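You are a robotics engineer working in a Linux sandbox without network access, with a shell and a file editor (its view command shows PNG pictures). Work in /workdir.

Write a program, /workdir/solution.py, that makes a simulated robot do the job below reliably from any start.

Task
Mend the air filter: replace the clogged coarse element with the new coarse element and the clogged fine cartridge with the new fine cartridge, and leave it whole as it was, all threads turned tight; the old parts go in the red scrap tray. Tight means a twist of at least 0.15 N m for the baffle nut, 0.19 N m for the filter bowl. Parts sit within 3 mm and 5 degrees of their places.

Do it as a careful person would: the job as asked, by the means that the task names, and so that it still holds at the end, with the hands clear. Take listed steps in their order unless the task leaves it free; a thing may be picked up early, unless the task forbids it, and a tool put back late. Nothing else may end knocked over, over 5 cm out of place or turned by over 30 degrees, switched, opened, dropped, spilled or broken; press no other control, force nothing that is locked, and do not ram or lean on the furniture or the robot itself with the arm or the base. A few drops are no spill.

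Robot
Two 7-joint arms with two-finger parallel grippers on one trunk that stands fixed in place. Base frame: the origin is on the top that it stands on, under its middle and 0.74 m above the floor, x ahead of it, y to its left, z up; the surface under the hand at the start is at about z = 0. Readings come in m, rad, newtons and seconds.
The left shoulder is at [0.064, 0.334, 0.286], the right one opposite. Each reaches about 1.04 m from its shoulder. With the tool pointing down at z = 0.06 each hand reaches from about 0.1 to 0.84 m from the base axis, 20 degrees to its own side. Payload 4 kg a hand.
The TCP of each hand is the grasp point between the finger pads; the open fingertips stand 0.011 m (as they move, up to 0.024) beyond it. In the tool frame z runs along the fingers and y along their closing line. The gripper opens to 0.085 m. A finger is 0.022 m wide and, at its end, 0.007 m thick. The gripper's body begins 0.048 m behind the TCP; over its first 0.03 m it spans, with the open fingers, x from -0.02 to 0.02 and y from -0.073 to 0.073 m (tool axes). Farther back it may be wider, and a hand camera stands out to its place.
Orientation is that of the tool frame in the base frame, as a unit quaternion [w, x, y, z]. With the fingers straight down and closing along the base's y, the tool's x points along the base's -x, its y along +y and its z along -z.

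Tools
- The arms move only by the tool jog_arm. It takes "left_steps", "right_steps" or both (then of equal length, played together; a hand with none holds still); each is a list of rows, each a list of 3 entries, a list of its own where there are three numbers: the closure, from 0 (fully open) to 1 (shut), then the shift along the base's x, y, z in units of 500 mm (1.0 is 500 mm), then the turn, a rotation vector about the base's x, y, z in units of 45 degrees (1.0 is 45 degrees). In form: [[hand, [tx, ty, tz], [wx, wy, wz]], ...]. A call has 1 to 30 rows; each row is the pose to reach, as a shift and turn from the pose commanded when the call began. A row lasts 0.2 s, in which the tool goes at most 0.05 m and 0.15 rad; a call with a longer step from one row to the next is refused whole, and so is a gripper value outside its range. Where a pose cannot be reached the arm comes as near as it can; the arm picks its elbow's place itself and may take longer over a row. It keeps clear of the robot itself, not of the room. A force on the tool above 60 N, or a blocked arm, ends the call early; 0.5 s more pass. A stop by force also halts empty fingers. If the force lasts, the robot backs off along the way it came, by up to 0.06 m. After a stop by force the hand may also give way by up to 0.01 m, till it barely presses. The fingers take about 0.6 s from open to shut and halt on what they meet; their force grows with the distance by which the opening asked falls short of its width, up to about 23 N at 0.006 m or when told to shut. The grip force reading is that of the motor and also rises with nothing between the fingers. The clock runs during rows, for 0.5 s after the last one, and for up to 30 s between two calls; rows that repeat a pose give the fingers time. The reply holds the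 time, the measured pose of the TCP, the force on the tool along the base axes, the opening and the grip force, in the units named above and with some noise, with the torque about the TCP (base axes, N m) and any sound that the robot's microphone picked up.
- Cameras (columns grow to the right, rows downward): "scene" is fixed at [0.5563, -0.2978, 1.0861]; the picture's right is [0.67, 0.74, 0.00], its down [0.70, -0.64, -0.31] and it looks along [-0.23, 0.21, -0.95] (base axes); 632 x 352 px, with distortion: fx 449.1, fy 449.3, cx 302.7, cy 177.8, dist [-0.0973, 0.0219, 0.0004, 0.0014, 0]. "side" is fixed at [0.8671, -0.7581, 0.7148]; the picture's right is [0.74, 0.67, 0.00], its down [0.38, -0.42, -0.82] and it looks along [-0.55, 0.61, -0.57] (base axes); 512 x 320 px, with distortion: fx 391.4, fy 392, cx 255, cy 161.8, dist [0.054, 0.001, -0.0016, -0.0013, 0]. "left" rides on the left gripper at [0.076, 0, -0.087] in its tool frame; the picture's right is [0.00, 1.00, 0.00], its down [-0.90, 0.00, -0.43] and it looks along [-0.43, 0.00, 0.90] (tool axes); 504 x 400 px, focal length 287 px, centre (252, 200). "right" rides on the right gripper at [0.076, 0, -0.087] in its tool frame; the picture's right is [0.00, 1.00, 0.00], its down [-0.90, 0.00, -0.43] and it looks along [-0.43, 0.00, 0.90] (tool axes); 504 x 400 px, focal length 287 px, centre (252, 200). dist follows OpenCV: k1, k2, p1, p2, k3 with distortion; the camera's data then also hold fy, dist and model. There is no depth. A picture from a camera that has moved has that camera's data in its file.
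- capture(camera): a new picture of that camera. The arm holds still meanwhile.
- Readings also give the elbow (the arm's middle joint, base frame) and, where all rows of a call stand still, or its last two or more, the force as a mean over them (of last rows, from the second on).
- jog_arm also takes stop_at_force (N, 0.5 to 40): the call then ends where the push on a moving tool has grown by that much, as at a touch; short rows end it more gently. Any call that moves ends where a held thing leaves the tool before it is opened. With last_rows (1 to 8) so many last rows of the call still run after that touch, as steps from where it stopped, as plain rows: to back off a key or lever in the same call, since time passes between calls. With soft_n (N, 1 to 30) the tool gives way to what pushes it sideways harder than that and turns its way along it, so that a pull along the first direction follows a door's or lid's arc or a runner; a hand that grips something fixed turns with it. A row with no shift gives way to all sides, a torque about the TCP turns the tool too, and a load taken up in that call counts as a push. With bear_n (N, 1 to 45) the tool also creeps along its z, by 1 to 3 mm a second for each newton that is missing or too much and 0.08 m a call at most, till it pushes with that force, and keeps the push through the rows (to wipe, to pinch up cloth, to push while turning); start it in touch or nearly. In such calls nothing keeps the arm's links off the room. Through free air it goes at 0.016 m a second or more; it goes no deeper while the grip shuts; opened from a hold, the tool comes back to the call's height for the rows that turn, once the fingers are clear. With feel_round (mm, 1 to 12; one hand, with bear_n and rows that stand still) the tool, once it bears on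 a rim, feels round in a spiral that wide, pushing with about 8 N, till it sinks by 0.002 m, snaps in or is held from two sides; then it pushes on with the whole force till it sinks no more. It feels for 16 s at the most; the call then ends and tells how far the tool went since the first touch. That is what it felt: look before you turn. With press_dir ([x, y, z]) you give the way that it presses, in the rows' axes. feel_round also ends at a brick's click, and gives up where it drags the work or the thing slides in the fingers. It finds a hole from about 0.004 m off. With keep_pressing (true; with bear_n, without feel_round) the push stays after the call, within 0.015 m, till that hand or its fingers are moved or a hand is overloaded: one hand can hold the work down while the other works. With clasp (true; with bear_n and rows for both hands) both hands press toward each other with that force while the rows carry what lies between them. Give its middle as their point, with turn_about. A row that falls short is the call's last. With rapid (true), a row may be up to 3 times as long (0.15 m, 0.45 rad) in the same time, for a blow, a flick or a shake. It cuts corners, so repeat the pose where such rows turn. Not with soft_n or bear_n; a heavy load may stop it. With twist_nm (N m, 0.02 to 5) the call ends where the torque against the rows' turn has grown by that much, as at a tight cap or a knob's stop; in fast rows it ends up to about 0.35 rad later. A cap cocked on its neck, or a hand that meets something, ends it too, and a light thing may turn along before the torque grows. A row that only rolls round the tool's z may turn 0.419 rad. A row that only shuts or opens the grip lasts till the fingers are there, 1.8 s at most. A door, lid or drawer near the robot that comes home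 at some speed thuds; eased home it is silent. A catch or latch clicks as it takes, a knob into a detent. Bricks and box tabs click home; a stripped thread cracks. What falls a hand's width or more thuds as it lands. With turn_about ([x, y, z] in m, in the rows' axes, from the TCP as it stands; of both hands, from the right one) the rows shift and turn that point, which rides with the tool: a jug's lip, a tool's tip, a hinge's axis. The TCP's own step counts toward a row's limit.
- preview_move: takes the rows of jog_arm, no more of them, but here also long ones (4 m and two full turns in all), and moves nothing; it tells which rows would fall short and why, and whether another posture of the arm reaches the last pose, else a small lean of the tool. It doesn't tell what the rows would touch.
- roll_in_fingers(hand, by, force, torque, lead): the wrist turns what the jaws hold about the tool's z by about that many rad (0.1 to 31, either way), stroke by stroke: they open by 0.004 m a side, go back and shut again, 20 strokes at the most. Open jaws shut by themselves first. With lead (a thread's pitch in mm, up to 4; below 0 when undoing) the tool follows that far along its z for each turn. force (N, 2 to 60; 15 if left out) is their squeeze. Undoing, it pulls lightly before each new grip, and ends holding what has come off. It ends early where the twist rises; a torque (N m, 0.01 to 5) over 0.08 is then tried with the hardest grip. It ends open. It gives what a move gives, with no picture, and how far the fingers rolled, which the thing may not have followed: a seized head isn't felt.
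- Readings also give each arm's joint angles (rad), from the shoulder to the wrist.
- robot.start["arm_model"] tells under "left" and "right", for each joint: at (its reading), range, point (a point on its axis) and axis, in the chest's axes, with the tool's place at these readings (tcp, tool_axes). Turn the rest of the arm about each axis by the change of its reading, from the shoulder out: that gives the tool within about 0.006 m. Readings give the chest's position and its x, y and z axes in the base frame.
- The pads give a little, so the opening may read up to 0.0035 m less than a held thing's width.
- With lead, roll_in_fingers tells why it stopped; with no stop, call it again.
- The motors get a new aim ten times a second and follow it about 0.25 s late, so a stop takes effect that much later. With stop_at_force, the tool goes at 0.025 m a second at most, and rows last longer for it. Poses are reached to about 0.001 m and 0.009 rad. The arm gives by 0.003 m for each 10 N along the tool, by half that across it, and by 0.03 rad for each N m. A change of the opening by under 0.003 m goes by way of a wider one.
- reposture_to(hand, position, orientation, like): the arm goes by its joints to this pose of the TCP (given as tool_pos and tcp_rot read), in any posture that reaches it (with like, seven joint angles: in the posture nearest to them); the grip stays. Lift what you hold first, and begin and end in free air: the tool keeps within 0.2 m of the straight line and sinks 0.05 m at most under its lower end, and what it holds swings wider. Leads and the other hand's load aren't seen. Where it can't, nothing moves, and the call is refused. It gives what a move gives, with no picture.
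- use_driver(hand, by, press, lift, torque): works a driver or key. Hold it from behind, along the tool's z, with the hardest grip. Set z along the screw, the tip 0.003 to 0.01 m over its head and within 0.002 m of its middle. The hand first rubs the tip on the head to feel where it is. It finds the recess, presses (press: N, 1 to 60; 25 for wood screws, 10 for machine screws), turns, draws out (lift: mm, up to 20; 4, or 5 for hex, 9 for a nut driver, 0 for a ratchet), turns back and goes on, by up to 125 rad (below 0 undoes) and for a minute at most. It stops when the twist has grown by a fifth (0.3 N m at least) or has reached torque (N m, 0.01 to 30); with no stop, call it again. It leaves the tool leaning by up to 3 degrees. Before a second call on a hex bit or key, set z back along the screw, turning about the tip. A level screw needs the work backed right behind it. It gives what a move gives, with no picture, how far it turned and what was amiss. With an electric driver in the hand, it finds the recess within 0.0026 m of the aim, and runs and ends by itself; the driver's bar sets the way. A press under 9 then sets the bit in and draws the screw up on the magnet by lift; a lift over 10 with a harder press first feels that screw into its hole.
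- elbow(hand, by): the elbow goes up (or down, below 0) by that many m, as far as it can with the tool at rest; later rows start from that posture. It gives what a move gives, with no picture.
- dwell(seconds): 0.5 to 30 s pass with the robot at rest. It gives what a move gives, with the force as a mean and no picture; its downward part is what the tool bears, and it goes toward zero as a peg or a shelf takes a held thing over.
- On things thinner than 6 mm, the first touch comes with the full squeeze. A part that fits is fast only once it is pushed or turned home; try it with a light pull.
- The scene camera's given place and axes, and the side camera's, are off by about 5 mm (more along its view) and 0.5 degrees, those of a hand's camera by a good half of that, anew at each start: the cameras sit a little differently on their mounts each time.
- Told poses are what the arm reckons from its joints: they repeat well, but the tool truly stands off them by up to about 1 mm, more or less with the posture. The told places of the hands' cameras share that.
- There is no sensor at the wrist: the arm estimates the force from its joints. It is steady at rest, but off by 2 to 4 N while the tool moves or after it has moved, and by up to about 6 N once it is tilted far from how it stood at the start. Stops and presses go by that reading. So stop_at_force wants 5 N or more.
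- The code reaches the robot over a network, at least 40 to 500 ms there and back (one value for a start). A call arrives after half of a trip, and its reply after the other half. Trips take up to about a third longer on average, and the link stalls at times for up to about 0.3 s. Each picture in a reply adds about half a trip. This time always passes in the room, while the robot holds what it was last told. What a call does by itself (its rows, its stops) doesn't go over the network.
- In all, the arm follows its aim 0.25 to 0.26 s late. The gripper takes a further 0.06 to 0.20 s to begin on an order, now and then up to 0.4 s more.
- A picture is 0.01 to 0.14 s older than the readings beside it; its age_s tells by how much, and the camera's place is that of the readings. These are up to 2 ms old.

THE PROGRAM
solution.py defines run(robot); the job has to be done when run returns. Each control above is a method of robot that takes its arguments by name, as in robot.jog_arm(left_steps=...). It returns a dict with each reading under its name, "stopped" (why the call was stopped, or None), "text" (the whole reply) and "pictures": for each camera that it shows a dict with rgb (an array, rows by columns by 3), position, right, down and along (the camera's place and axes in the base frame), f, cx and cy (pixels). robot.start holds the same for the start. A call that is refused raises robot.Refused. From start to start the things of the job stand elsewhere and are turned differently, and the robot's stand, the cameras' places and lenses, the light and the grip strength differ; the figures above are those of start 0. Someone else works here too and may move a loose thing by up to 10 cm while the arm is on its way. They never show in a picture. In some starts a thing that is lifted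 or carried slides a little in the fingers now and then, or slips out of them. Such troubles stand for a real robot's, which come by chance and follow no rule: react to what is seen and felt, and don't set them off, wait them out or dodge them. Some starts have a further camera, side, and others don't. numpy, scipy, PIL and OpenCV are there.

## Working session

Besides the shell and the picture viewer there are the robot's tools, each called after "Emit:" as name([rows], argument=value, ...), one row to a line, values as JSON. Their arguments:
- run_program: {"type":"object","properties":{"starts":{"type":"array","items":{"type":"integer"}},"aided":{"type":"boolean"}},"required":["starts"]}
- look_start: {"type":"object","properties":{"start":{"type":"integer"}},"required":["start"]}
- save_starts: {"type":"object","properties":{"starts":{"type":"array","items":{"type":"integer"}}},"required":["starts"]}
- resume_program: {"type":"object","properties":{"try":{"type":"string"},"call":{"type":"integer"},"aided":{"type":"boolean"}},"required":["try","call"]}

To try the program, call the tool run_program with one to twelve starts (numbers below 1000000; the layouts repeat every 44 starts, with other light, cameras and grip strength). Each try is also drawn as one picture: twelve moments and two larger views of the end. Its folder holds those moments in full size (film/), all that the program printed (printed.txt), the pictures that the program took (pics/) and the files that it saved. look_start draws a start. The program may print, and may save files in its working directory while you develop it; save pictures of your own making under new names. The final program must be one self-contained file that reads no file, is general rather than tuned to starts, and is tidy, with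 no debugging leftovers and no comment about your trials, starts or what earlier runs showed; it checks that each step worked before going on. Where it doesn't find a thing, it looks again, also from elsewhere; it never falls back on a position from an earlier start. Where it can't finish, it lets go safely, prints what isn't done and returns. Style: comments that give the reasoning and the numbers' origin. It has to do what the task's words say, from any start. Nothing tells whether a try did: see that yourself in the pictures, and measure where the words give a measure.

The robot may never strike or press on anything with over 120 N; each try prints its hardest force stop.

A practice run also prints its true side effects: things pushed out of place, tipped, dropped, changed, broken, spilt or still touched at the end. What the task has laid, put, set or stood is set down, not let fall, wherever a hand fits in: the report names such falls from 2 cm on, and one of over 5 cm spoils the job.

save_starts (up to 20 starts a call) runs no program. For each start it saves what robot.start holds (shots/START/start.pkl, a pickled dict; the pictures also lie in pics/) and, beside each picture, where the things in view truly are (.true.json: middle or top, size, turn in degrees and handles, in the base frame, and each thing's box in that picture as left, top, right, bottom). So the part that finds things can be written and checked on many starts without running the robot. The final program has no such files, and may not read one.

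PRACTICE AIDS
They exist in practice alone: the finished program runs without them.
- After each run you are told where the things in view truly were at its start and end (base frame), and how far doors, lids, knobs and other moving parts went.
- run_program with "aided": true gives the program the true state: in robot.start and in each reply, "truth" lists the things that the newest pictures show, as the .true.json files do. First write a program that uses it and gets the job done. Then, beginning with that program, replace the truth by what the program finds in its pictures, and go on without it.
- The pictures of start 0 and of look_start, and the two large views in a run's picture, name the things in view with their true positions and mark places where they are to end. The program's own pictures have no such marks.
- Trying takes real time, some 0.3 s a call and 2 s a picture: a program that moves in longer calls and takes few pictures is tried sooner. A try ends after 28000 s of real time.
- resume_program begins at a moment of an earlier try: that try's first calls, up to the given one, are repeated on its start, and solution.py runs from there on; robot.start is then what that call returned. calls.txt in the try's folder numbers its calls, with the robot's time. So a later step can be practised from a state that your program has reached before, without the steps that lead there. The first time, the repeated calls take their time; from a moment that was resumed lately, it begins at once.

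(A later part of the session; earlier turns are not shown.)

```bash
cd /workdir; ls runs/021_start0; cut -c1-190 runs/021_start0/log.txt | sed -n 1,135p; cat mock1.txt | grep -v ^Both
```

```text
calls.txt
film
film.png
log.txt
pics
printed.txt
solution.py
STEP prepare []
   SPOT new element True [0.125  0.0487 0.017 ] [0. 0. 1.] err [-2.  12.7  0. ]
   SPOT new cartridge True [ 0.2325 -0.1858  0.0275] [0. 0. 1.] err [ 0.5  9.2 -0.5]
   ROOM plate [ 0.3717 -0.089   6.2812] coarse [ 0.3197 -0.0889  0.    ] tray [ 0.63191364 -0.08466603  0.        ] leaf [0.3991798  0.05709555 6.17927738] bins [array([-0.051601 ,  0.249079
  1    3.0 open<approach<prepare cpu2 r p(0.4610 -0.4019 0.3622) y-0.00 tl0.000 o0.0659 F(-0 0 -0) T-0.01 q3 1.15 q7 -2.63 n1
  2    6.6 drive<go<make_way<travel l p(0.4659 0.2222 0.4406) y1.29 tl0.006 o0.0851 F(-0 -2 -2) T0.01 q3 0.37 q7 1.69 n13
  3   10.8 drive<go<travel<approach r:repo p(0.3195 -0.0886 0.2063) y2.16 tl0.000 o0.0664 F(2 -1 -0) T-0.06 q3 0.02 q7 -1.72
  4   12.0 glide<drive<go<travel r p(0.3196 -0.0888 0.2054) y2.16 tl0.000 o0.0664 F(1 -1 0) T0.08 q3 0.02 q7 -1.72 n1
  5   12.0 look<prepare capture {'camera': 'scene'}
  6   12.0 look<prepare capture {'camera': 'side'}
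  7   12.0 look<prepare capture {'camera': 'right'}
   SPOT new element True [0.1252 0.037  0.017 ] [0. 0. 1.] err [-1.8  1.   0. ]
   SPOT new cartridge True [ 0.23   -0.1948  0.0275] [0. 0. 1.] err [-2.   0.2 -0.5]
   ROOM plate [ 0.3679 -0.0993  6.2933] coarse [ 0.3159 -0.0998  0.    ] tray [ 0.6259429  -0.09543747 -0.02      ] leaf [0.38797528 0.05757723 6.17958988] bins [array([-0.05783655,  0.23880
STEP remove ["coarse filter's bowl"]
  8   16.7 drive<go<travel<approach r p(0.3162 -0.1002 0.2058) y2.17 tl0.002 o0.0664 F(1 -0 -0) T0.11 q3 0.03 q7 -1.69 n1
  9   17.9 glide<descend<take_off<remove r p(0.3164 -0.0999 0.2068) y2.16 tl0.000 o0.0664 F(-0 1 -1) T0.06 q3 0.03 q7 -1.70 n1
 10   22.5 probe<descend<take_off<remove r p(0.3158 -0.0997 0.1155) y2.16 tl0.003 o0.0659 F(1 1 1) T0.19 q3 0.02 q7 -1.70 n3
 11   23.8 glide<descend<take_off<remove r p(0.3161 -0.0996 0.1159) y2.16 tl0.000 o0.0659 F(1 0 0) T0.13 q3 0.02 q7 -1.70 n1
 12   27.8 glide<feel_axis<take_off<remove r p(0.3154 -0.1000 0.1159) y-2.55 tl0.003 o0.0664 F(-0 1 -0) T0.00 q3 -0.41 q7 -0.41 n15
 13   29.7 shut<feel_axis<take_off<remove r p(0.3161 -0.1013 0.1166) y-2.55 tl0.003 o0.0488 F(2 -4 2) T0.17 q3 -0.41 q7 -0.41 n1
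 14   31.6 open<feel_axis<take_off<remove r p(0.3161 -0.1013 0.1166) y-2.55 tl0.003 o0.0608 F(-0 -1 0) T0.05 q3 -0.41 q7 -0.41 n1
 15   35.6 glide<feel_axis<take_off<remove r p(0.3146 -0.0988 0.1150) y2.17 tl0.006 o0.0608 F(1 -0 -0) T-0.03 q3 0.02 q7 -1.69 n15
 16   36.9 glide<feel_axis<take_off<remove r p(0.3169 -0.0992 0.1167) y2.16 tl0.004 o0.0608 F(-1 0 -1) T-0.09 q3 0.03 q7 -1.69 n1
 17   38.3 glide<feel_axis<take_off<remove r p(0.3156 -0.0999 0.1153) y2.16 tl0.007 o0.0608 F(0 1 -1) T0.05 q3 0.03 q7 -1.71 n1
 18   40.2 shut<feel_axis<take_off<remove r p(0.3167 -0.0988 0.1162) y2.16 tl0.008 o0.0483 F(2 3 1) T-0.14 q3 0.03 q7 -1.71 n1
 19   41.8 open<feel_axis<take_off<remove r p(0.3153 -0.1003 0.1156) y2.16 tl0.008 o0.0608 F(-0 0 0) T0.12 q3 0.03 q7 -1.71 n1
 20   45.9 glide<feel_axis<take_off<remove r p(0.3178 -0.1006 0.1158) y-2.55 tl0.004 o0.0608 F(0 0 0) T0.06 q3 -0.38 q7 -0.39 n15
 21   47.9 shut<feel_axis<take_off<remove r p(0.3178 -0.1005 0.1159) y-2.55 tl0.004 o0.0488 F(-0 -1 0) T0.01 q3 -0.38 q7 -0.39 n1
 22   49.3 open<feel_axis<take_off<remove r p(0.3178 -0.1005 0.1159) y-2.55 tl0.004 o0.0608 F(0 -1 0) T0.05 q3 -0.38 q7 -0.39 n1
 23   53.4 glide<feel_axis<take_off<remove r p(0.3179 -0.0996 0.1159) y2.16 tl0.004 o0.0608 F(0 -0 -0) T0.18 q3 0.02 q7 -1.69 n15
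 24   54.6 glide<feel_axis<take_off<remove r p(0.3172 -0.1006 0.1158) y2.16 tl0.004 o0.0608 F(0 0 -0) T0.15 q3 0.02 q7 -1.69 n1
 25   56.8 shut<feel_axis<take_off<remove r p(0.3177 -0.0999 0.1161) y2.16 tl0.003 o0.0483 F(1 2 1) T0.09 q3 0.02 q7 -1.69 n1
 26   58.7 open<feel_axis<take_off<remove r p(0.3171 -0.1008 0.1159) y2.15 tl0.004 o0.0605 F(0 0 0) T-0.07 q3 0.02 q7 -1.69 n1
 27   60.3 glide<feel_axis<take_off<remove r p(0.3184 -0.1004 0.1168) y2.16 tl0.004 o0.0608 F(0 1 0) T0.17 q3 0.02 q7 -1.69 n1
 28   61.5 glide<feel_axis<take_off<remove r p(0.3175 -0.0998 0.1153) y2.16 tl0.002 o0.0605 F(-1 -0 -1) T0.16 q3 0.02 q7 -1.70 n1
 29   62.9 glide<feel_axis<take_off<remove r p(0.3187 -0.1006 0.1156) y2.16 tl0.004 o0.0605 F(-1 0 -0) T0.07 q3 0.02 q7 -1.69 n1
 30   64.0 glide<unscrew<take_off<remove r p(0.3185 -0.1006 0.1166) y2.16 tl0.004 o0.0608 F(0 -0 -0) T-0.01 q3 0.02 q7 -1.69 n1
 31   65.3 glide<unscrew<take_off<remove r p(0.3173 -0.1005 0.1156) y2.17 tl0.010 o0.0605 F(-0 1 -0) T-0.07 q3 0.02 q7 -1.70 n1
 32   66.6 glide<unscrew<take_off<remove r p(0.3176 -0.1005 0.1161) y2.16 tl0.002 o0.0605 F(-0 -0 0) T-0.08 q3 0.02 q7 -1.69 n1
 33   68.7 shut<unscrew<take_off<remove r p(0.3178 -0.1003 0.1161) y2.16 tl0.002 o0.0483 F(-1 0 0) T0.12 q3 0.02 q7 -1.69 n1
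 34   71.5 unscrew<take_off<remove r p(0.3187 -0.0993 0.1171) y-2.16 tl0.006 o0.0480 F(-0 1 -8) T0.08 q3 -1.36 q7 -0.76 n7
 35   77.2 unscrew<take_off<remove r p(0.3180 -0.1005 0.1176) y-2.15 tl0.002 o0.0488 F(-2 1 -10) T0.00 q3 -1.34 q7 -0.74 n17
 36   82.8 unscrew<take_off<remove r p(0.3181 -0.1002 0.1185) y-2.16 tl0.003 o0.0483 F(-4 2 -8) T-0.02 q3 -1.32 q7 -0.72 n17
 37   88.3 unscrew<take_off<remove r p(0.3179 -0.1004 0.1186) y-2.15 tl0.003 o0.0483 F(-4 1 -9) T0.04 q3 -1.29 q7 -0.69 n17
 38   94.1 unscrew<take_off<remove r p(0.3179 -0.1005 0.1195) y-2.16 tl0.002 o0.0488 F(-0 2 -8) T0.01 q3 -1.27 q7 -0.68 n17
 39   99.7 unscrew<take_off<remove r p(0.3178 -0.1009 0.1203) y-2.16 tl0.002 o0.0477 F(-3 -1 -9) T0.09 q3 -1.24 q7 -0.65 n17
 40  105.3 unscrew<take_off<remove r p(0.3186 -0.1001 0.1227) y-2.16 tl0.006 o0.0488 F(0 -1 -1) T-0.09 q3 -1.22 q7 -0.61 n17
 41  109.6 probe<take_off<remove r p(0.3180 -0.1005 0.2064) y-2.16 tl0.008 o0.0488 F(1 1 -1) T-0.20 q3 -1.40 q7 -0.46 n3
 42  111.3 drive<go<travel<set_down r:repo p(0.3181 -0.1009 0.2368) y-2.16 tl0.008 o0.0488 F(-0 -1 -1) T-0.11 q3 -1.42 q7 -0.38
 43  116.1 drive<go<travel<set_down r:repo p(0.3600 -0.2598 0.1485) y-3.14 tl0.004 o0.0488 F(-0 2 -0) T0.01 q3 -0.02 q7 -0.23
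 44  117.6 drive<go<travel<set_down r:repo p(0.3599 -0.2598 0.1185) y-3.14 tl0.004 o0.0488 F(1 0 -0) T0.00 q3 -0.02 q7 -0.23
 45  118.9 glide<drive<go<travel r p(0.3598 -0.2600 0.1197) y3.14 tl0.004 o0.0488 F(0 -0 -1) T0.03 q3 -0.02 q7 -0.24 n1
 46  120.3 glide<set_down<put_aside<remove r p(0.3601 -0.2602 0.0674) y-3.14 tl0.012 o0.0488 F(0 1 -0) T0.23 q3 -0.01 q7 -0.24 n2
 47  122.1 probe<lower<set_down<put_aside r p(0.3597 -0.2603 0.0571) y-3.14 tl0.011 o0.0488 F(0 0 1) T-0.03 q3 -0.01 q7 -0.24 n1 STOP stopped in row 1 (right hand): the force on the tool cha
 48  123.7 probe<lower<set_down<put_aside r p(0.3600 -0.2603 0.0569) y-3.14 tl0.009 o0.0488 F(0 -0 1) T0.05 q3 -0.01 q7 -0.24 n1 STOP stopped in row 1 (right hand): the force on the tool cha
 49  125.2 open<let_go<set_down<put_aside r p(0.3600 -0.2604 0.0568) y-3.14 tl0.009 o0.0648 F(1 -0 1) T0.06 q3 -0.01 q7 -0.24 n1
 50  126.7 glide<let_go<set_down<put_aside r p(0.3603 -0.2604 0.1194) y-3.14 tl0.007 o0.0648 F(1 1 -1) T-0.01 q3 -0.02 q7 -0.24 n2
STEP remove ['baffle nut']
 51  128.3 open<approach<take_off<remove r p(0.3603 -0.2608 0.1192) y-3.14 tl0.009 o0.0488 F(1 1 0) T-0.08 q3 -0.02 q7 -0.23 n1
 52  130.8 drive<go<travel<approach r p(0.3178 -0.1002 0.1534) y-2.75 tl0.000 o0.0488 F(1 -1 0) T0.04 q3 -0.20 q7 -0.43 n6
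 53  132.1 glide<descend<take_off<remove r p(0.3184 -0.1009 0.1535) y-2.75 tl0.000 o0.0488 F(1 1 -0) T-0.13 q3 -0.20 q7 -0.43 n1
 54  134.3 probe<descend<take_off<remove r p(0.3182 -0.1010 0.1226) y-2.75 tl0.000 o0.0488 F(-0 1 1) T0.19 q3 -0.18 q7 -0.45 n1
 55  135.5 glide<descend<take_off<remove r p(0.3176 -0.1002 0.1227) y-2.74 tl0.000 o0.0488 F(0 1 1) T0.03 q3 -0.18 q7 -0.44 n1
 56  139.5 glide<feel_axis<take_off<remove r p(0.3182 -0.1000 0.1218) y-1.18 tl0.004 o0.0488 F(-2 1 0) T0.15 q3 -0.60 q7 0.84 n15
 57  140.8 glide<feel_axis<take_off<remove r p(0.3176 -0.1007 0.1227) y-1.18 tl0.007 o0.0488 F(0 -0 0) T0.08 q3 -0.61 q7 0.85 n1
 58  142.6 shut<feel_axis<take_off<remove r p(0.3182 -0.1007 0.1225) y-1.18 tl0.006 o0.0307 F(-0 -0 0) T0.22 q3 -0.61 q7 0.85 n1
 59  144.1 open<feel_axis<take_off<remove r p(0.3182 -0.1007 0.1225) y-1.18 tl0.006 o0.0429 F(0 0 0) T0.25 q3 -0.61 q7 0.85 n1
 60  148.1 glide<feel_axis<take_off<remove r p(0.3175 -0.1000 0.1227) y-2.75 tl0.002 o0.0429 F(2 -1 0) T-0.10 q3 -0.18 q7 -0.45 n15
 61  149.7 shut<feel_axis<take_off<remove r p(0.3175 -0.1005 0.1225) y-2.75 tl0.003 o0.0307 F(1 -2 1) T0.03 q3 -0.18 q7 -0.45 n1
 62  151.3 open<feel_axis<take_off<remove r p(0.3175 -0.1004 0.1225) y-2.75 tl0.003 o0.0429 F(0 0 -0) T-0.04 q3 -0.18 q7 -0.45 n1
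 63  152.6 glide<feel_axis<take_off<remove r p(0.3181 -0.0998 0.1227) y-2.75 tl0.004 o0.0429 F(1 0 0) T0.11 q3 -0.18 q7 -0.45 n1
 64  153.8 glide<unscrew<take_off<remove r p(0.3183 -0.1011 0.1224) y-2.74 tl0.007 o0.0429 F(1 -1 -1) T0.06 q3 -0.18 q7 -0.44 n1
 65  155.0 glide<unscrew<take_off<remove r p(0.3177 -0.1004 0.1221) y-2.75 tl0.004 o0.0429 F(1 1 1) T0.19 q3 -0.18 q7 -0.45 n1
 66  156.4 shut<unscrew<take_off<remove r p(0.3180 -0.1003 0.1232) y-2.75 tl0.004 o0.0307 F(0 -2 3) T0.01 q3 -0.18 q7 -0.45 n1
 67  160.1 unscrew<take_off<remove r p(0.3183 -0.1001 0.1238) y0.00 tl0.006 o0.0307 F(-1 3 -10) T-0.14 q3 -1.45 q7 1.35 n9
 68  167.0 unscrew<take_off<remove r p(0.3178 -0.1001 0.1245) y0.01 tl0.002 o0.0301 F(-2 0 -8) T0.29 q3 -1.44 q7 1.37 n21
 69  173.5 unscrew<take_off<remove r p(0.3182 -0.1001 0.1247) y0.01 tl0.003 o0.0304 F(-3 3 -10) T0.01 q3 -1.42 q7 1.40 n21
 70  180.4 unscrew<take_off<remove r p(0.3177 -0.1004 0.1252) y0.01 tl0.003 o0.0307 F(-3 2 -8) T0.01 q3 -1.39 q7 1.41 n21
 71  187.1 unscrew<take_off<remove r p(0.3178 -0.1004 0.1251) y0.01 tl0.009 o0.0307 F(-4 2 -10) T0.01 q3 -1.36 q7 1.44 n21
 72  194.0 unscrew<take_off<remove r p(0.3179 -0.1003 0.1261) y0.01 tl0.003 o0.0304 F(-3 1 -7) T0.07 q3 -1.34 q7 1.46 n21
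 73  200.7 unscrew<take_off<remove r p(0.3179 -0.1001 0.1265) y0.00 tl0.004 o0.0304 F(-2 -2 -5) T-0.04 q3 -1.31 q7 1.48 n21
 74  207.6 unscrew<take_off<remove r p(0.3178 -0.1001 0.1262) y0.01 tl0.003 o0.0307 F(-3 1 -9) T-0.05 q3 -1.29 q7 1.50 n21
 75  214.4 unscrew<take_off<remove r p(0.3177 -0.1001 0.1265) y0.01 tl0.004 o0.0307 F(-4 2 -9) T0.00 q3 -1.26 q7 1.52 n21
 76  221.3 unscrew<take_off<remove r p(0.3182 -0.1004 0.1278) y0.01 tl0.002 o0.0301 F(-1 2 -10) T0.02 q3 -1.24 q7 1.55 n21
 77  228.0 unscrew<take_off<remove r p(0.3184 -0.1004 0.1281) y0.00 tl0.006 o0.0304 F(-0 2 -8) T-0.05 q3 -1.21 q7 1.57 n21
 78  234.6 unscrew<take_off<remove r p(0.3183 -0.1000 0.1283) y0.00 tl0.004 o0.0307 F(-1 2 -6) T-0.07 q3 -1.19 q7 1.59 n21
 79  241.3 unscrew<take_off<remove r p(0.3178 -0.1000 0.1288) y0.01 tl0.006 o0.0307 F(-3 -1 -6) T0.13 q3 -1.16 q7 1.62 n21
 80  248.5 unscrew<take_off<remove r p(0.3181 -0.1001 0.1316) y0.01 tl0.004 o0.0304 F(-2 1 0) T-0.02 q3 -1.13 q7 1.65 n21
 81  250.5 probe<take_off<remove r p(0.3179 -0.0999 0.1535) y0.00 tl0.006 o0.0304 F(1 0 0) T-0.20 q3 -1.18 q7 1.69 n1
 82  252.7 drive<go<travel<set_down r:repo p(0.3186 -0.0998 0.2448) y0.00 tl0.006 o0.0304 F(1 0 -0) T-0.33 q3 -1.18 q7 1.99
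 83  256.9 drive<go<travel<set_down r:repo p(0.4999 -0.2595 0.1815) y-1.96 tl0.004 o0.0304 F(-0 0 1) T0.08 q3 -0.02 q7 1.01
 84  259.1 drive<go<travel<set_down r:repo p(0.5000 -0.2593 0.0915) y-1.96 tl0.006 o0.0304 F(-0 1 0) T0.13 q3 -0.02 q7 1.00
 85  260.5 glide<drive<go<travel r p(0.4999 -0.2609 0.0918) y-1.97 tl0.004 o0.0304 F(-0 0 -0) T0.06 q3 -0.02 q7 1.01 n1
 86  261.9 glide<set_down<put_aside<remove r p(0.5002 -0.2599 0.0400) y-1.96 tl0.006 o0.0304 F(-0 0 1) T0.26 q3 -0.03 q7 1.01 n2
 87  264.0 probe<lower<set_down<put_aside r p(0.5000 -0.2596 0.0269) y-1.96 tl0.006 o0.0304 F(-0 -1 2) T0.05 q3 -0.03 q7 1.00 n1 STOP stopped in row 1 (right hand): the force on the tool cha
 88  265.6 open<let_go<set_down<put_aside r p(0.5000 -0.2596 0.0268) y-1.96 tl0.006 o0.0464 F(-0 -1 2) T0.09 q3 -0.03 q7 1.00 n1
 89  267.0 glide<let_go<set_down<put_aside r p(0.4998 -0.2602 0.0920) y-1.96 tl0.004 o0.0464 F(1 -1 0) T-0.07 q3 -0.04 q7 1.00 n2
STEP scrap ['clogged element']
 90  270.5 drive<go<travel<approach r p(0.3178 -0.1003 0.1635) y-2.16 tl0.004 o0.0464 F(0 0 -1) T0.23 q3 -0.13 q7 0.20 n11
 91  271.6 glide<descend<take_off<scrap r p(0.3186 -0.1000 0.1635) y-2.16 tl0.004 o0.0464 F(0 -0 -0) T0.15 q3 -0.13 q7 0.21 n1
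 92  275.1 probe<descend<take_off<scrap r p(0.3178 -0.1000 0.1020) y-2.16 tl0.004 o0.0464 F(-0 1 0) T0.25 q3 -0.12 q7 0.17 n2
 93  276.4 glide<descend<take_off<scrap r p(0.3180 -0.0999 0.1027) y-2.16 tl0.004 o0.0464 F(0 0 0) T0.17 q3 -0.11 q7 0.17 n1
 94  277.6 glide<descend<take_off<scrap r p(0.3172 -0.1006 0.1012) y-2.16 tl0.004 o0.0464 F(1 0 1) T0.04 q3 -0.11 q7 0.17 n1
 95  279.0 glide<descend<take_off<scrap r p(0.3189 -0.1004 0.1025) y-2.16 tl0.004 o0.0464 F(-0 1 0) T0.01 q3 -0.12 q7 0.18 n1
 96  281.1 shut<take_off<scrap r p(0.3189 -0.1004 0.1022) y-2.16 tl0.004 o0.0259 F(-0 0 1) T0.08 q3 -0.12 q7 0.18 n1
 97  284.6 probe<take_off<scrap r p(0.3183 -0.1003 0.1640) y-2.16 tl0.004 o0.0259 F(-1 0 -0) T-0.06 q3 -0.14 q7 0.20 n2
 98  288.4 drive<go<travel<scrap r p(0.6070 -0.0950 0.0991) y-2.35 tl0.008 o0.0259 F(-0 1 1) T0.18 q3 -0.00 q7 0.39 n13
 99  288.4 look<scrap capture {'camera': 'right'}
100  290.7 drive<go<travel<set_down r p(0.6113 -0.1001 0.0990) y-2.35 tl0.002 o0.0259 F(-1 2 2) T-0.06 q3 0.00 q7 0.39 n1
101  292.1 glide<set_down<scrap r p(0.6109 -0.1000 0.0581) y-2.36 tl0.004 o0.0259 F(-1 1 1) T-0.08 q3 -0.00 q7 0.39 n2
102  294.2 probe<lower<set_down<scrap r p(0.6107 -0.0999 0.0443) y-2.36 tl0.004 o0.0259 F(0 -1 0) T0.23 q3 -0.00 q7 0.39 n1 STOP stopped in row 1 (right hand): the force on the tool changed 
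103  295.9 open<let_go<set_down<scrap r p(0.6107 -0.0998 0.0442) y-2.36 tl0.004 o0.0419 F(1 -1 0) T0.20 q3 -0.00 q7 0.39 n1
104  297.4 glide<let_go<set_down<scrap r p(0.6110 -0.1001 0.0995) y-2.36 tl0.006 o0.0419 F(1 1 0) T-0.16 q3 -0.01 q7 0.39 n2
STEP fit ['new element']
105  299.2 open<approach<fetch<fit r p(0.6110 -0.1003 0.0985) y-2.36 tl0.004 o0.0480 F(1 0 0) T-0.03 q3 -0.01 q7 0.39 n1
106  308.9 drive<go<travel<approach cpu6 r p(0.1297 0.0385 0.1084) y-2.88 tl0.298 o0.0480 F(1 1 1) T0.18 q3 -0.04 q7 -0.73 n16
107  308.9 look<fetch<fit capture {'camera': 'right'}
   SPOT new element True [0.1252 0.0337 0.017 ] [0. 0. 1.] err [-1.8 -2.3  0. ]
108  311.4 drive<go<travel<approach r p(0.1298 0.0346 0.1095) y-2.88 tl0.302 o0.0480 F(-0 1 -0) T0.17 q3 -0.04 q7 -0.73 n1
109  312.8 glide<descend<grasp<fetch r p(0.1301 0.0350 0.1095) y-2.88 tl0.302 o0.0480 F(-0 1 -0) T0.19 q3 -0.04 q7 -0.73 n1
110  316.6 probe<descend<grasp<fetch r p(0.1308 0.0349 0.0387) y-2.88 tl0.304 o0.0480 F(0 1 0) T0.22 q3 -0.06 q7 -0.67 n2
111  317.8 glide<descend<grasp<fetch r p(0.1300 0.0355 0.0390) y-2.88 tl0.302 o0.0480 F(0 0 -1) T0.02 q3 -0.06 q7 -0.67 n1
112  320.0 shut<grasp<fetch<fit r p(0.1300 0.0355 0.0388) y-2.88 tl0.302 o0.0259 F(0 1 -1) T0.01 q3 -0.06 q7 -0.67 n1
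113  321.6 glide<grasp<fetch<fit r p(0.1304 0.0359 0.1093) y-2.88 tl0.302 o0.0259 F(-0 1 0) T-0.23 q3 -0.05 q7 -0.73 n2
114  327.1 drive<go<travel<set_down r p(0.6245 -0.2841 0.1042) y2.36 tl0.299 o0.0259 F(2 1 1) T0.25 q3 0.30 q7 -0.55 n21
115  328.4 glide<set_down<fetch<fit r p(0.6229 -0.2840 0.0535) y2.36 tl0.299 o0.0259 F(2 0 0) T0.20 q3 0.29 q7 -0.52 n2
116  330.5 probe<lower<set_down<fetch r p(0.6227 -0.2841 0.0387) y2.36 tl0.298 o0.0259 F(3 0 1) T0.38 q3 0.28 q7 -0.52 n1 STOP stopped in row 1 (right hand): the force on the tool changed by
117  331.9 open<let_go<set_down<fetch r p(0.6227 -0.2841 0.0386) y2.36 tl0.298 o0.0419 F(3 0 1) T0.39 q3 0.28 q7 -0.52 n1
118  333.4 glide<let_go<set_down<fetch r p(0.6223 -0.2842 0.1041) y2.36 tl0.298 o0.0419 F(1 2 -0) T0.02 q3 0.29 q7 -0.55 n2
119  334.9 open<approach<fetch<fit r p(0.6224 -0.2837 0.1047) y2.36 tl0.296 o0.0499 F(0 1 0) T0.11 q3 0.29 q7 -0.56 n1
120  337.0 drive<go<travel<approach r p(0.6196 -0.2804 0.1106) y2.16 tl0.004 o0.0499 F(1 -1 1) T-0.16 q3 0.44 q7 -0.81 n4
121  337.0 look<fetch<fit capture {'camera': 'right'}
   SPOT new element True [ 0.6194 -0.2817  0.017 ] [0. 0. 1.] err [-1.6  0.3  0. ]
122  342.4 drive<go<travel<approach r:repo p(0.6193 -0.2815 0.1099) y-2.75 tl0.000 o0.0499 F(0 1 -0) T0.07 q3 0.02 q7 0.32
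== 1 t 785 calls 315 cpu 8 q3 1.88 rep 13 ['left', 'left'] [ 2.  9. -0.] (True, 'bench', 'bench', True, 1, [[-0.6, -0.32], [0.61, 0.53]]) 
== 2 t 721 calls 295 cpu 6 q3 0.74 rep 11 ['right', 'right'] [3. 1. 0.] (True, 'bench', 'bench', True, 1, [[-0.6, -0.32], [0.6, 0.53]]) 
== 3 t 762 calls 304 cpu 10 q3 1.92 rep 19 ['left', 'left'] [ 1.  1. -1.] (True, 'bench', 'bench', True, 1, [[-0.6, -0.32], [0.6, 0.52]]) 
== 4 t 715 calls 283 cpu 5 q3 0.86 rep 16 ['right', 'right'] [ 1. 12. -2.] (True, 'bench', 'bench', True, 1, [[-0.61, -0.33], [0.6, 0.55]]) 
== 5 t 705 calls 285 cpu 86 q3 1.19 rep 8 ['right', 'right'] [-1.  1.  0.] (True, 'bench', 'bench', True, 0, [[-0.6, -0.32], [0.6, 0.53]]) 
== 6 t 715 calls 283 cpu 6 q3 0.77 rep 10 ['right', 'right'] [5. 1. 1.] (True, 'bench', 'bench', True, 1, [[-0.6, -0.31], [0.59, 0.54]]) 
== 7 t 762 calls 301 cpu 76 q3 1.06 rep 22 ['right', 'right'] [ 0. -3.  0.] (True, 'bench', 'bench', True, 1, [[-0.6, -0.32], [0.6, 0.53]]) 
== 8 t 696 calls 279 cpu 6 q3 0.77 rep 11 ['right', 'right'] [6. 7. 1.] (True, 'bench', 'bench', True, 1, [[-0.6, -0.32], [0.6, 0.54]]) 
== 9 t 728 calls 292 cpu 48 q3 0.87 rep 15 ['right', 'right'] [ 6. -2. -0.] (True, 'bench', 'bench', True, 1, [[-0.59, -0.32], [0.6, 0.53]]) 
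== 10 t 695 calls 276 cpu 5 q3 0.96 rep 11 ['right', 'right'] [ 9. 19. -1.] (True, 'bench', 'bench', True, 1, [[-0.62, -0.32], [0.61, 0.53]]) 
== 11 t 710 calls 287 cpu 6 q3 0.87 rep 12 ['right', 'right'] [ 2. -4. -1.] (True, 'bench', 'bench', True, 1, [[-0.6, -0.32], [0.6, 0.54]]) 
== 12 t 752 calls 298 cpu 95 q3 1.09 rep 19 ['right', 'right'] [ 1. -6. -0.] (True, 'bench', 'bench', True, 1, [[-0.6, -0.31], [0.61, 0.53]]) 
== 13 t 712 calls 283 cpu 6 q3 0.74 rep 12 ['right', 'right'] [ 1. -1. -1.] (True, 'bench', 'bench', True, 1, [[-0.6, -0.33], [0.6, 0.54]]) 
== 14 t 710 calls 284 cpu 84 q3 1.15 rep 11 ['right', 'right'] [-14.  -0.  -1.] (True, 'bench', 'bench', True, 1, [[-0.6, -0.32], [0.6, 0.53]]) 
== 15 t 726 calls 282 cpu 5 q3 0.75 rep 14 ['right', 'right'] [6. 1. 1.] (True, 'bench', 'bench', True, 1, [[-0.6, -0.32], [0.6, 0.53]]) 
Setback: there is no room to work at the coarse filter's bowl
Setback: there is no room to work at the coarse filter's bowl
Setback: there is no room to work at the coarse filter's bowl
Setback: there is no room to work at the coarse filter's bowl
Setback: there is no room to work at the coarse filter's bowl
Not done: find the filter, the tray and the new parts; take off the coarse filter's bowl; take off the baffle nut; put the clogged element in the tray; fit the new element; tighten the baffle nut; take off the fine filter's bowl; put the clogged cartridge in the tray; fit the new cartridge; tighten the fine filter's bowl; tighten the coarse filter's bowl.
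== 16 t 0 calls 0 cpu 4 q3 0.00 rep 0 ['left', 'left'] [ 3.  0. -0.] (True, 'bench', 'bench', True, 1, [[-0.61, -0.31], [0.6, 0.53]]) 
== 17 t 692 calls 274 cpu 82 q3 1.14 rep 12 ['right', 'right'] [-2. -3. -1.] (True, 'bench', 'bench', True, 1, [[-0.59, -0.32], [0.59, 0.53]]) 
== 18 t 729 calls 294 cpu 6 q3 0.77 rep 13 ['left', 'left'] [-1. -0.  0.] (True, 'bench', 'bench', True, 1, [[-0.6, -0.32], [0.61, 0.52]]) 
== 19 t 837 calls 328 cpu 8 q3 1.00 rep 23 ['left', 'left'] [ 4. -1. -1.] (True, 'bench', 'bench', True, 1, [[-0.6, -0.32], [0.59, 0.53]]) 
== 20 t 707 calls 280 cpu 6 q3 1.07 rep 15 ['right', 'right'] [-0. -4. -1.] (True, 'bench', 'bench', True, 1, [[-0.6, -0.32], [0.6, 0.55]]) 
== 21 t 766 calls 309 cpu 8 q3 1.56 rep 19 ['right', 'right'] [-9. -8. -1.] (True, 'bench', 'bench', True, 1, [[-0.6, -0.32], [0.61, 0.54]]) 
== 22 t 711 calls 287 cpu 45 q3 1.04 rep 10 ['right', 'right'] [-6. -2.  0.] (True, 'bench', 'bench', True, 0, [[-0.59, -0.32], [0.6, 0.53]]) 
== 23 t 735 calls 291 cpu 82 q3 1.12 rep 16 ['right', 'right'] [ 0. -7. -1.] (True, 'bench', 'bench', True, 1, [[-0.6, -0.33], [0.6, 0.53]]) 
== 24 t 709 calls 282 cpu 5 q3 0.74 rep 16 ['right', 'right'] [16.  8. -0.] (True, 'bench', 'bench', True, 1, [[-0.6, -0.32], [0.6, 0.54]]) 
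== 25 t 752 calls 305 cpu 7 q3 1.22 rep 16 ['right', 'right'] [ 5.  0. -1.] (True, 'bench', 'bench', True, 1, [[-0.6, -0.33], [0.6, 0.54]]) 
== 26 t 747 calls 305 cpu 7 q3 1.15 rep 15 ['right', 'right'] [ 5.  0. -1.] (True, 'bench', 'bench', True, 1, [[-0.59, -0.32], [0.6, 0.54]]) 
== 27 t 716 calls 283 cpu 27 q3 1.66 rep 11 ['right', 'right'] [ 7.  8. -0.] (True, 'bench', 'bench', True, 1, [[-0.6, -0.31], [0.59, 0.53]]) 
== 28 t 679 calls 270 cpu 28 q3 1.86 rep 8 ['right', 'right'] [7. 5. 0.] (True, 'bench', 'bench', True, 0, [[-0.6, -0.31], [0.59, 0.53]]) 
== 29 t 739 calls 301 cpu 8 q3 1.07 rep 11 ['right', 'right'] [-1. -6. -2.] (True, 'bench', 'bench', True, 1, [[-0.6, -0.32], [0.6, 0.54]]) 
== 30 t 735 calls 303 cpu 32 q3 0.85 rep 13 ['left', 'left'] [-1.  5.  0.] (True, 'bench', 'bench', True, 1, [[-0.6, -0.32], [0.6, 0.53]]) 
== 31 t 720 calls 292 cpu 86 q3 1.05 rep 14 ['right', 'right'] [ 0. -2. -1.] (True, 'bench', 'bench', True, 1, [[-0.6, -0.32], [0.59, 0.53]]) 
== 32 t 673 calls 272 cpu 6 q3 0.82 rep 9 ['left', 'left'] [-0.  6. -0.] (True, 'bench', 'bench', True, 2, [[-0.56, -0.32], [0.6, 0.54]]) 
== 33 t 758 calls 306 cpu 123 q3 1.19 rep 15 ['right', 'right'] [ 3. -4. -1.] (True, 'bench', 'bench', True, 1, [[-0.6, -0.32], [0.6, 0.53]]) 
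```

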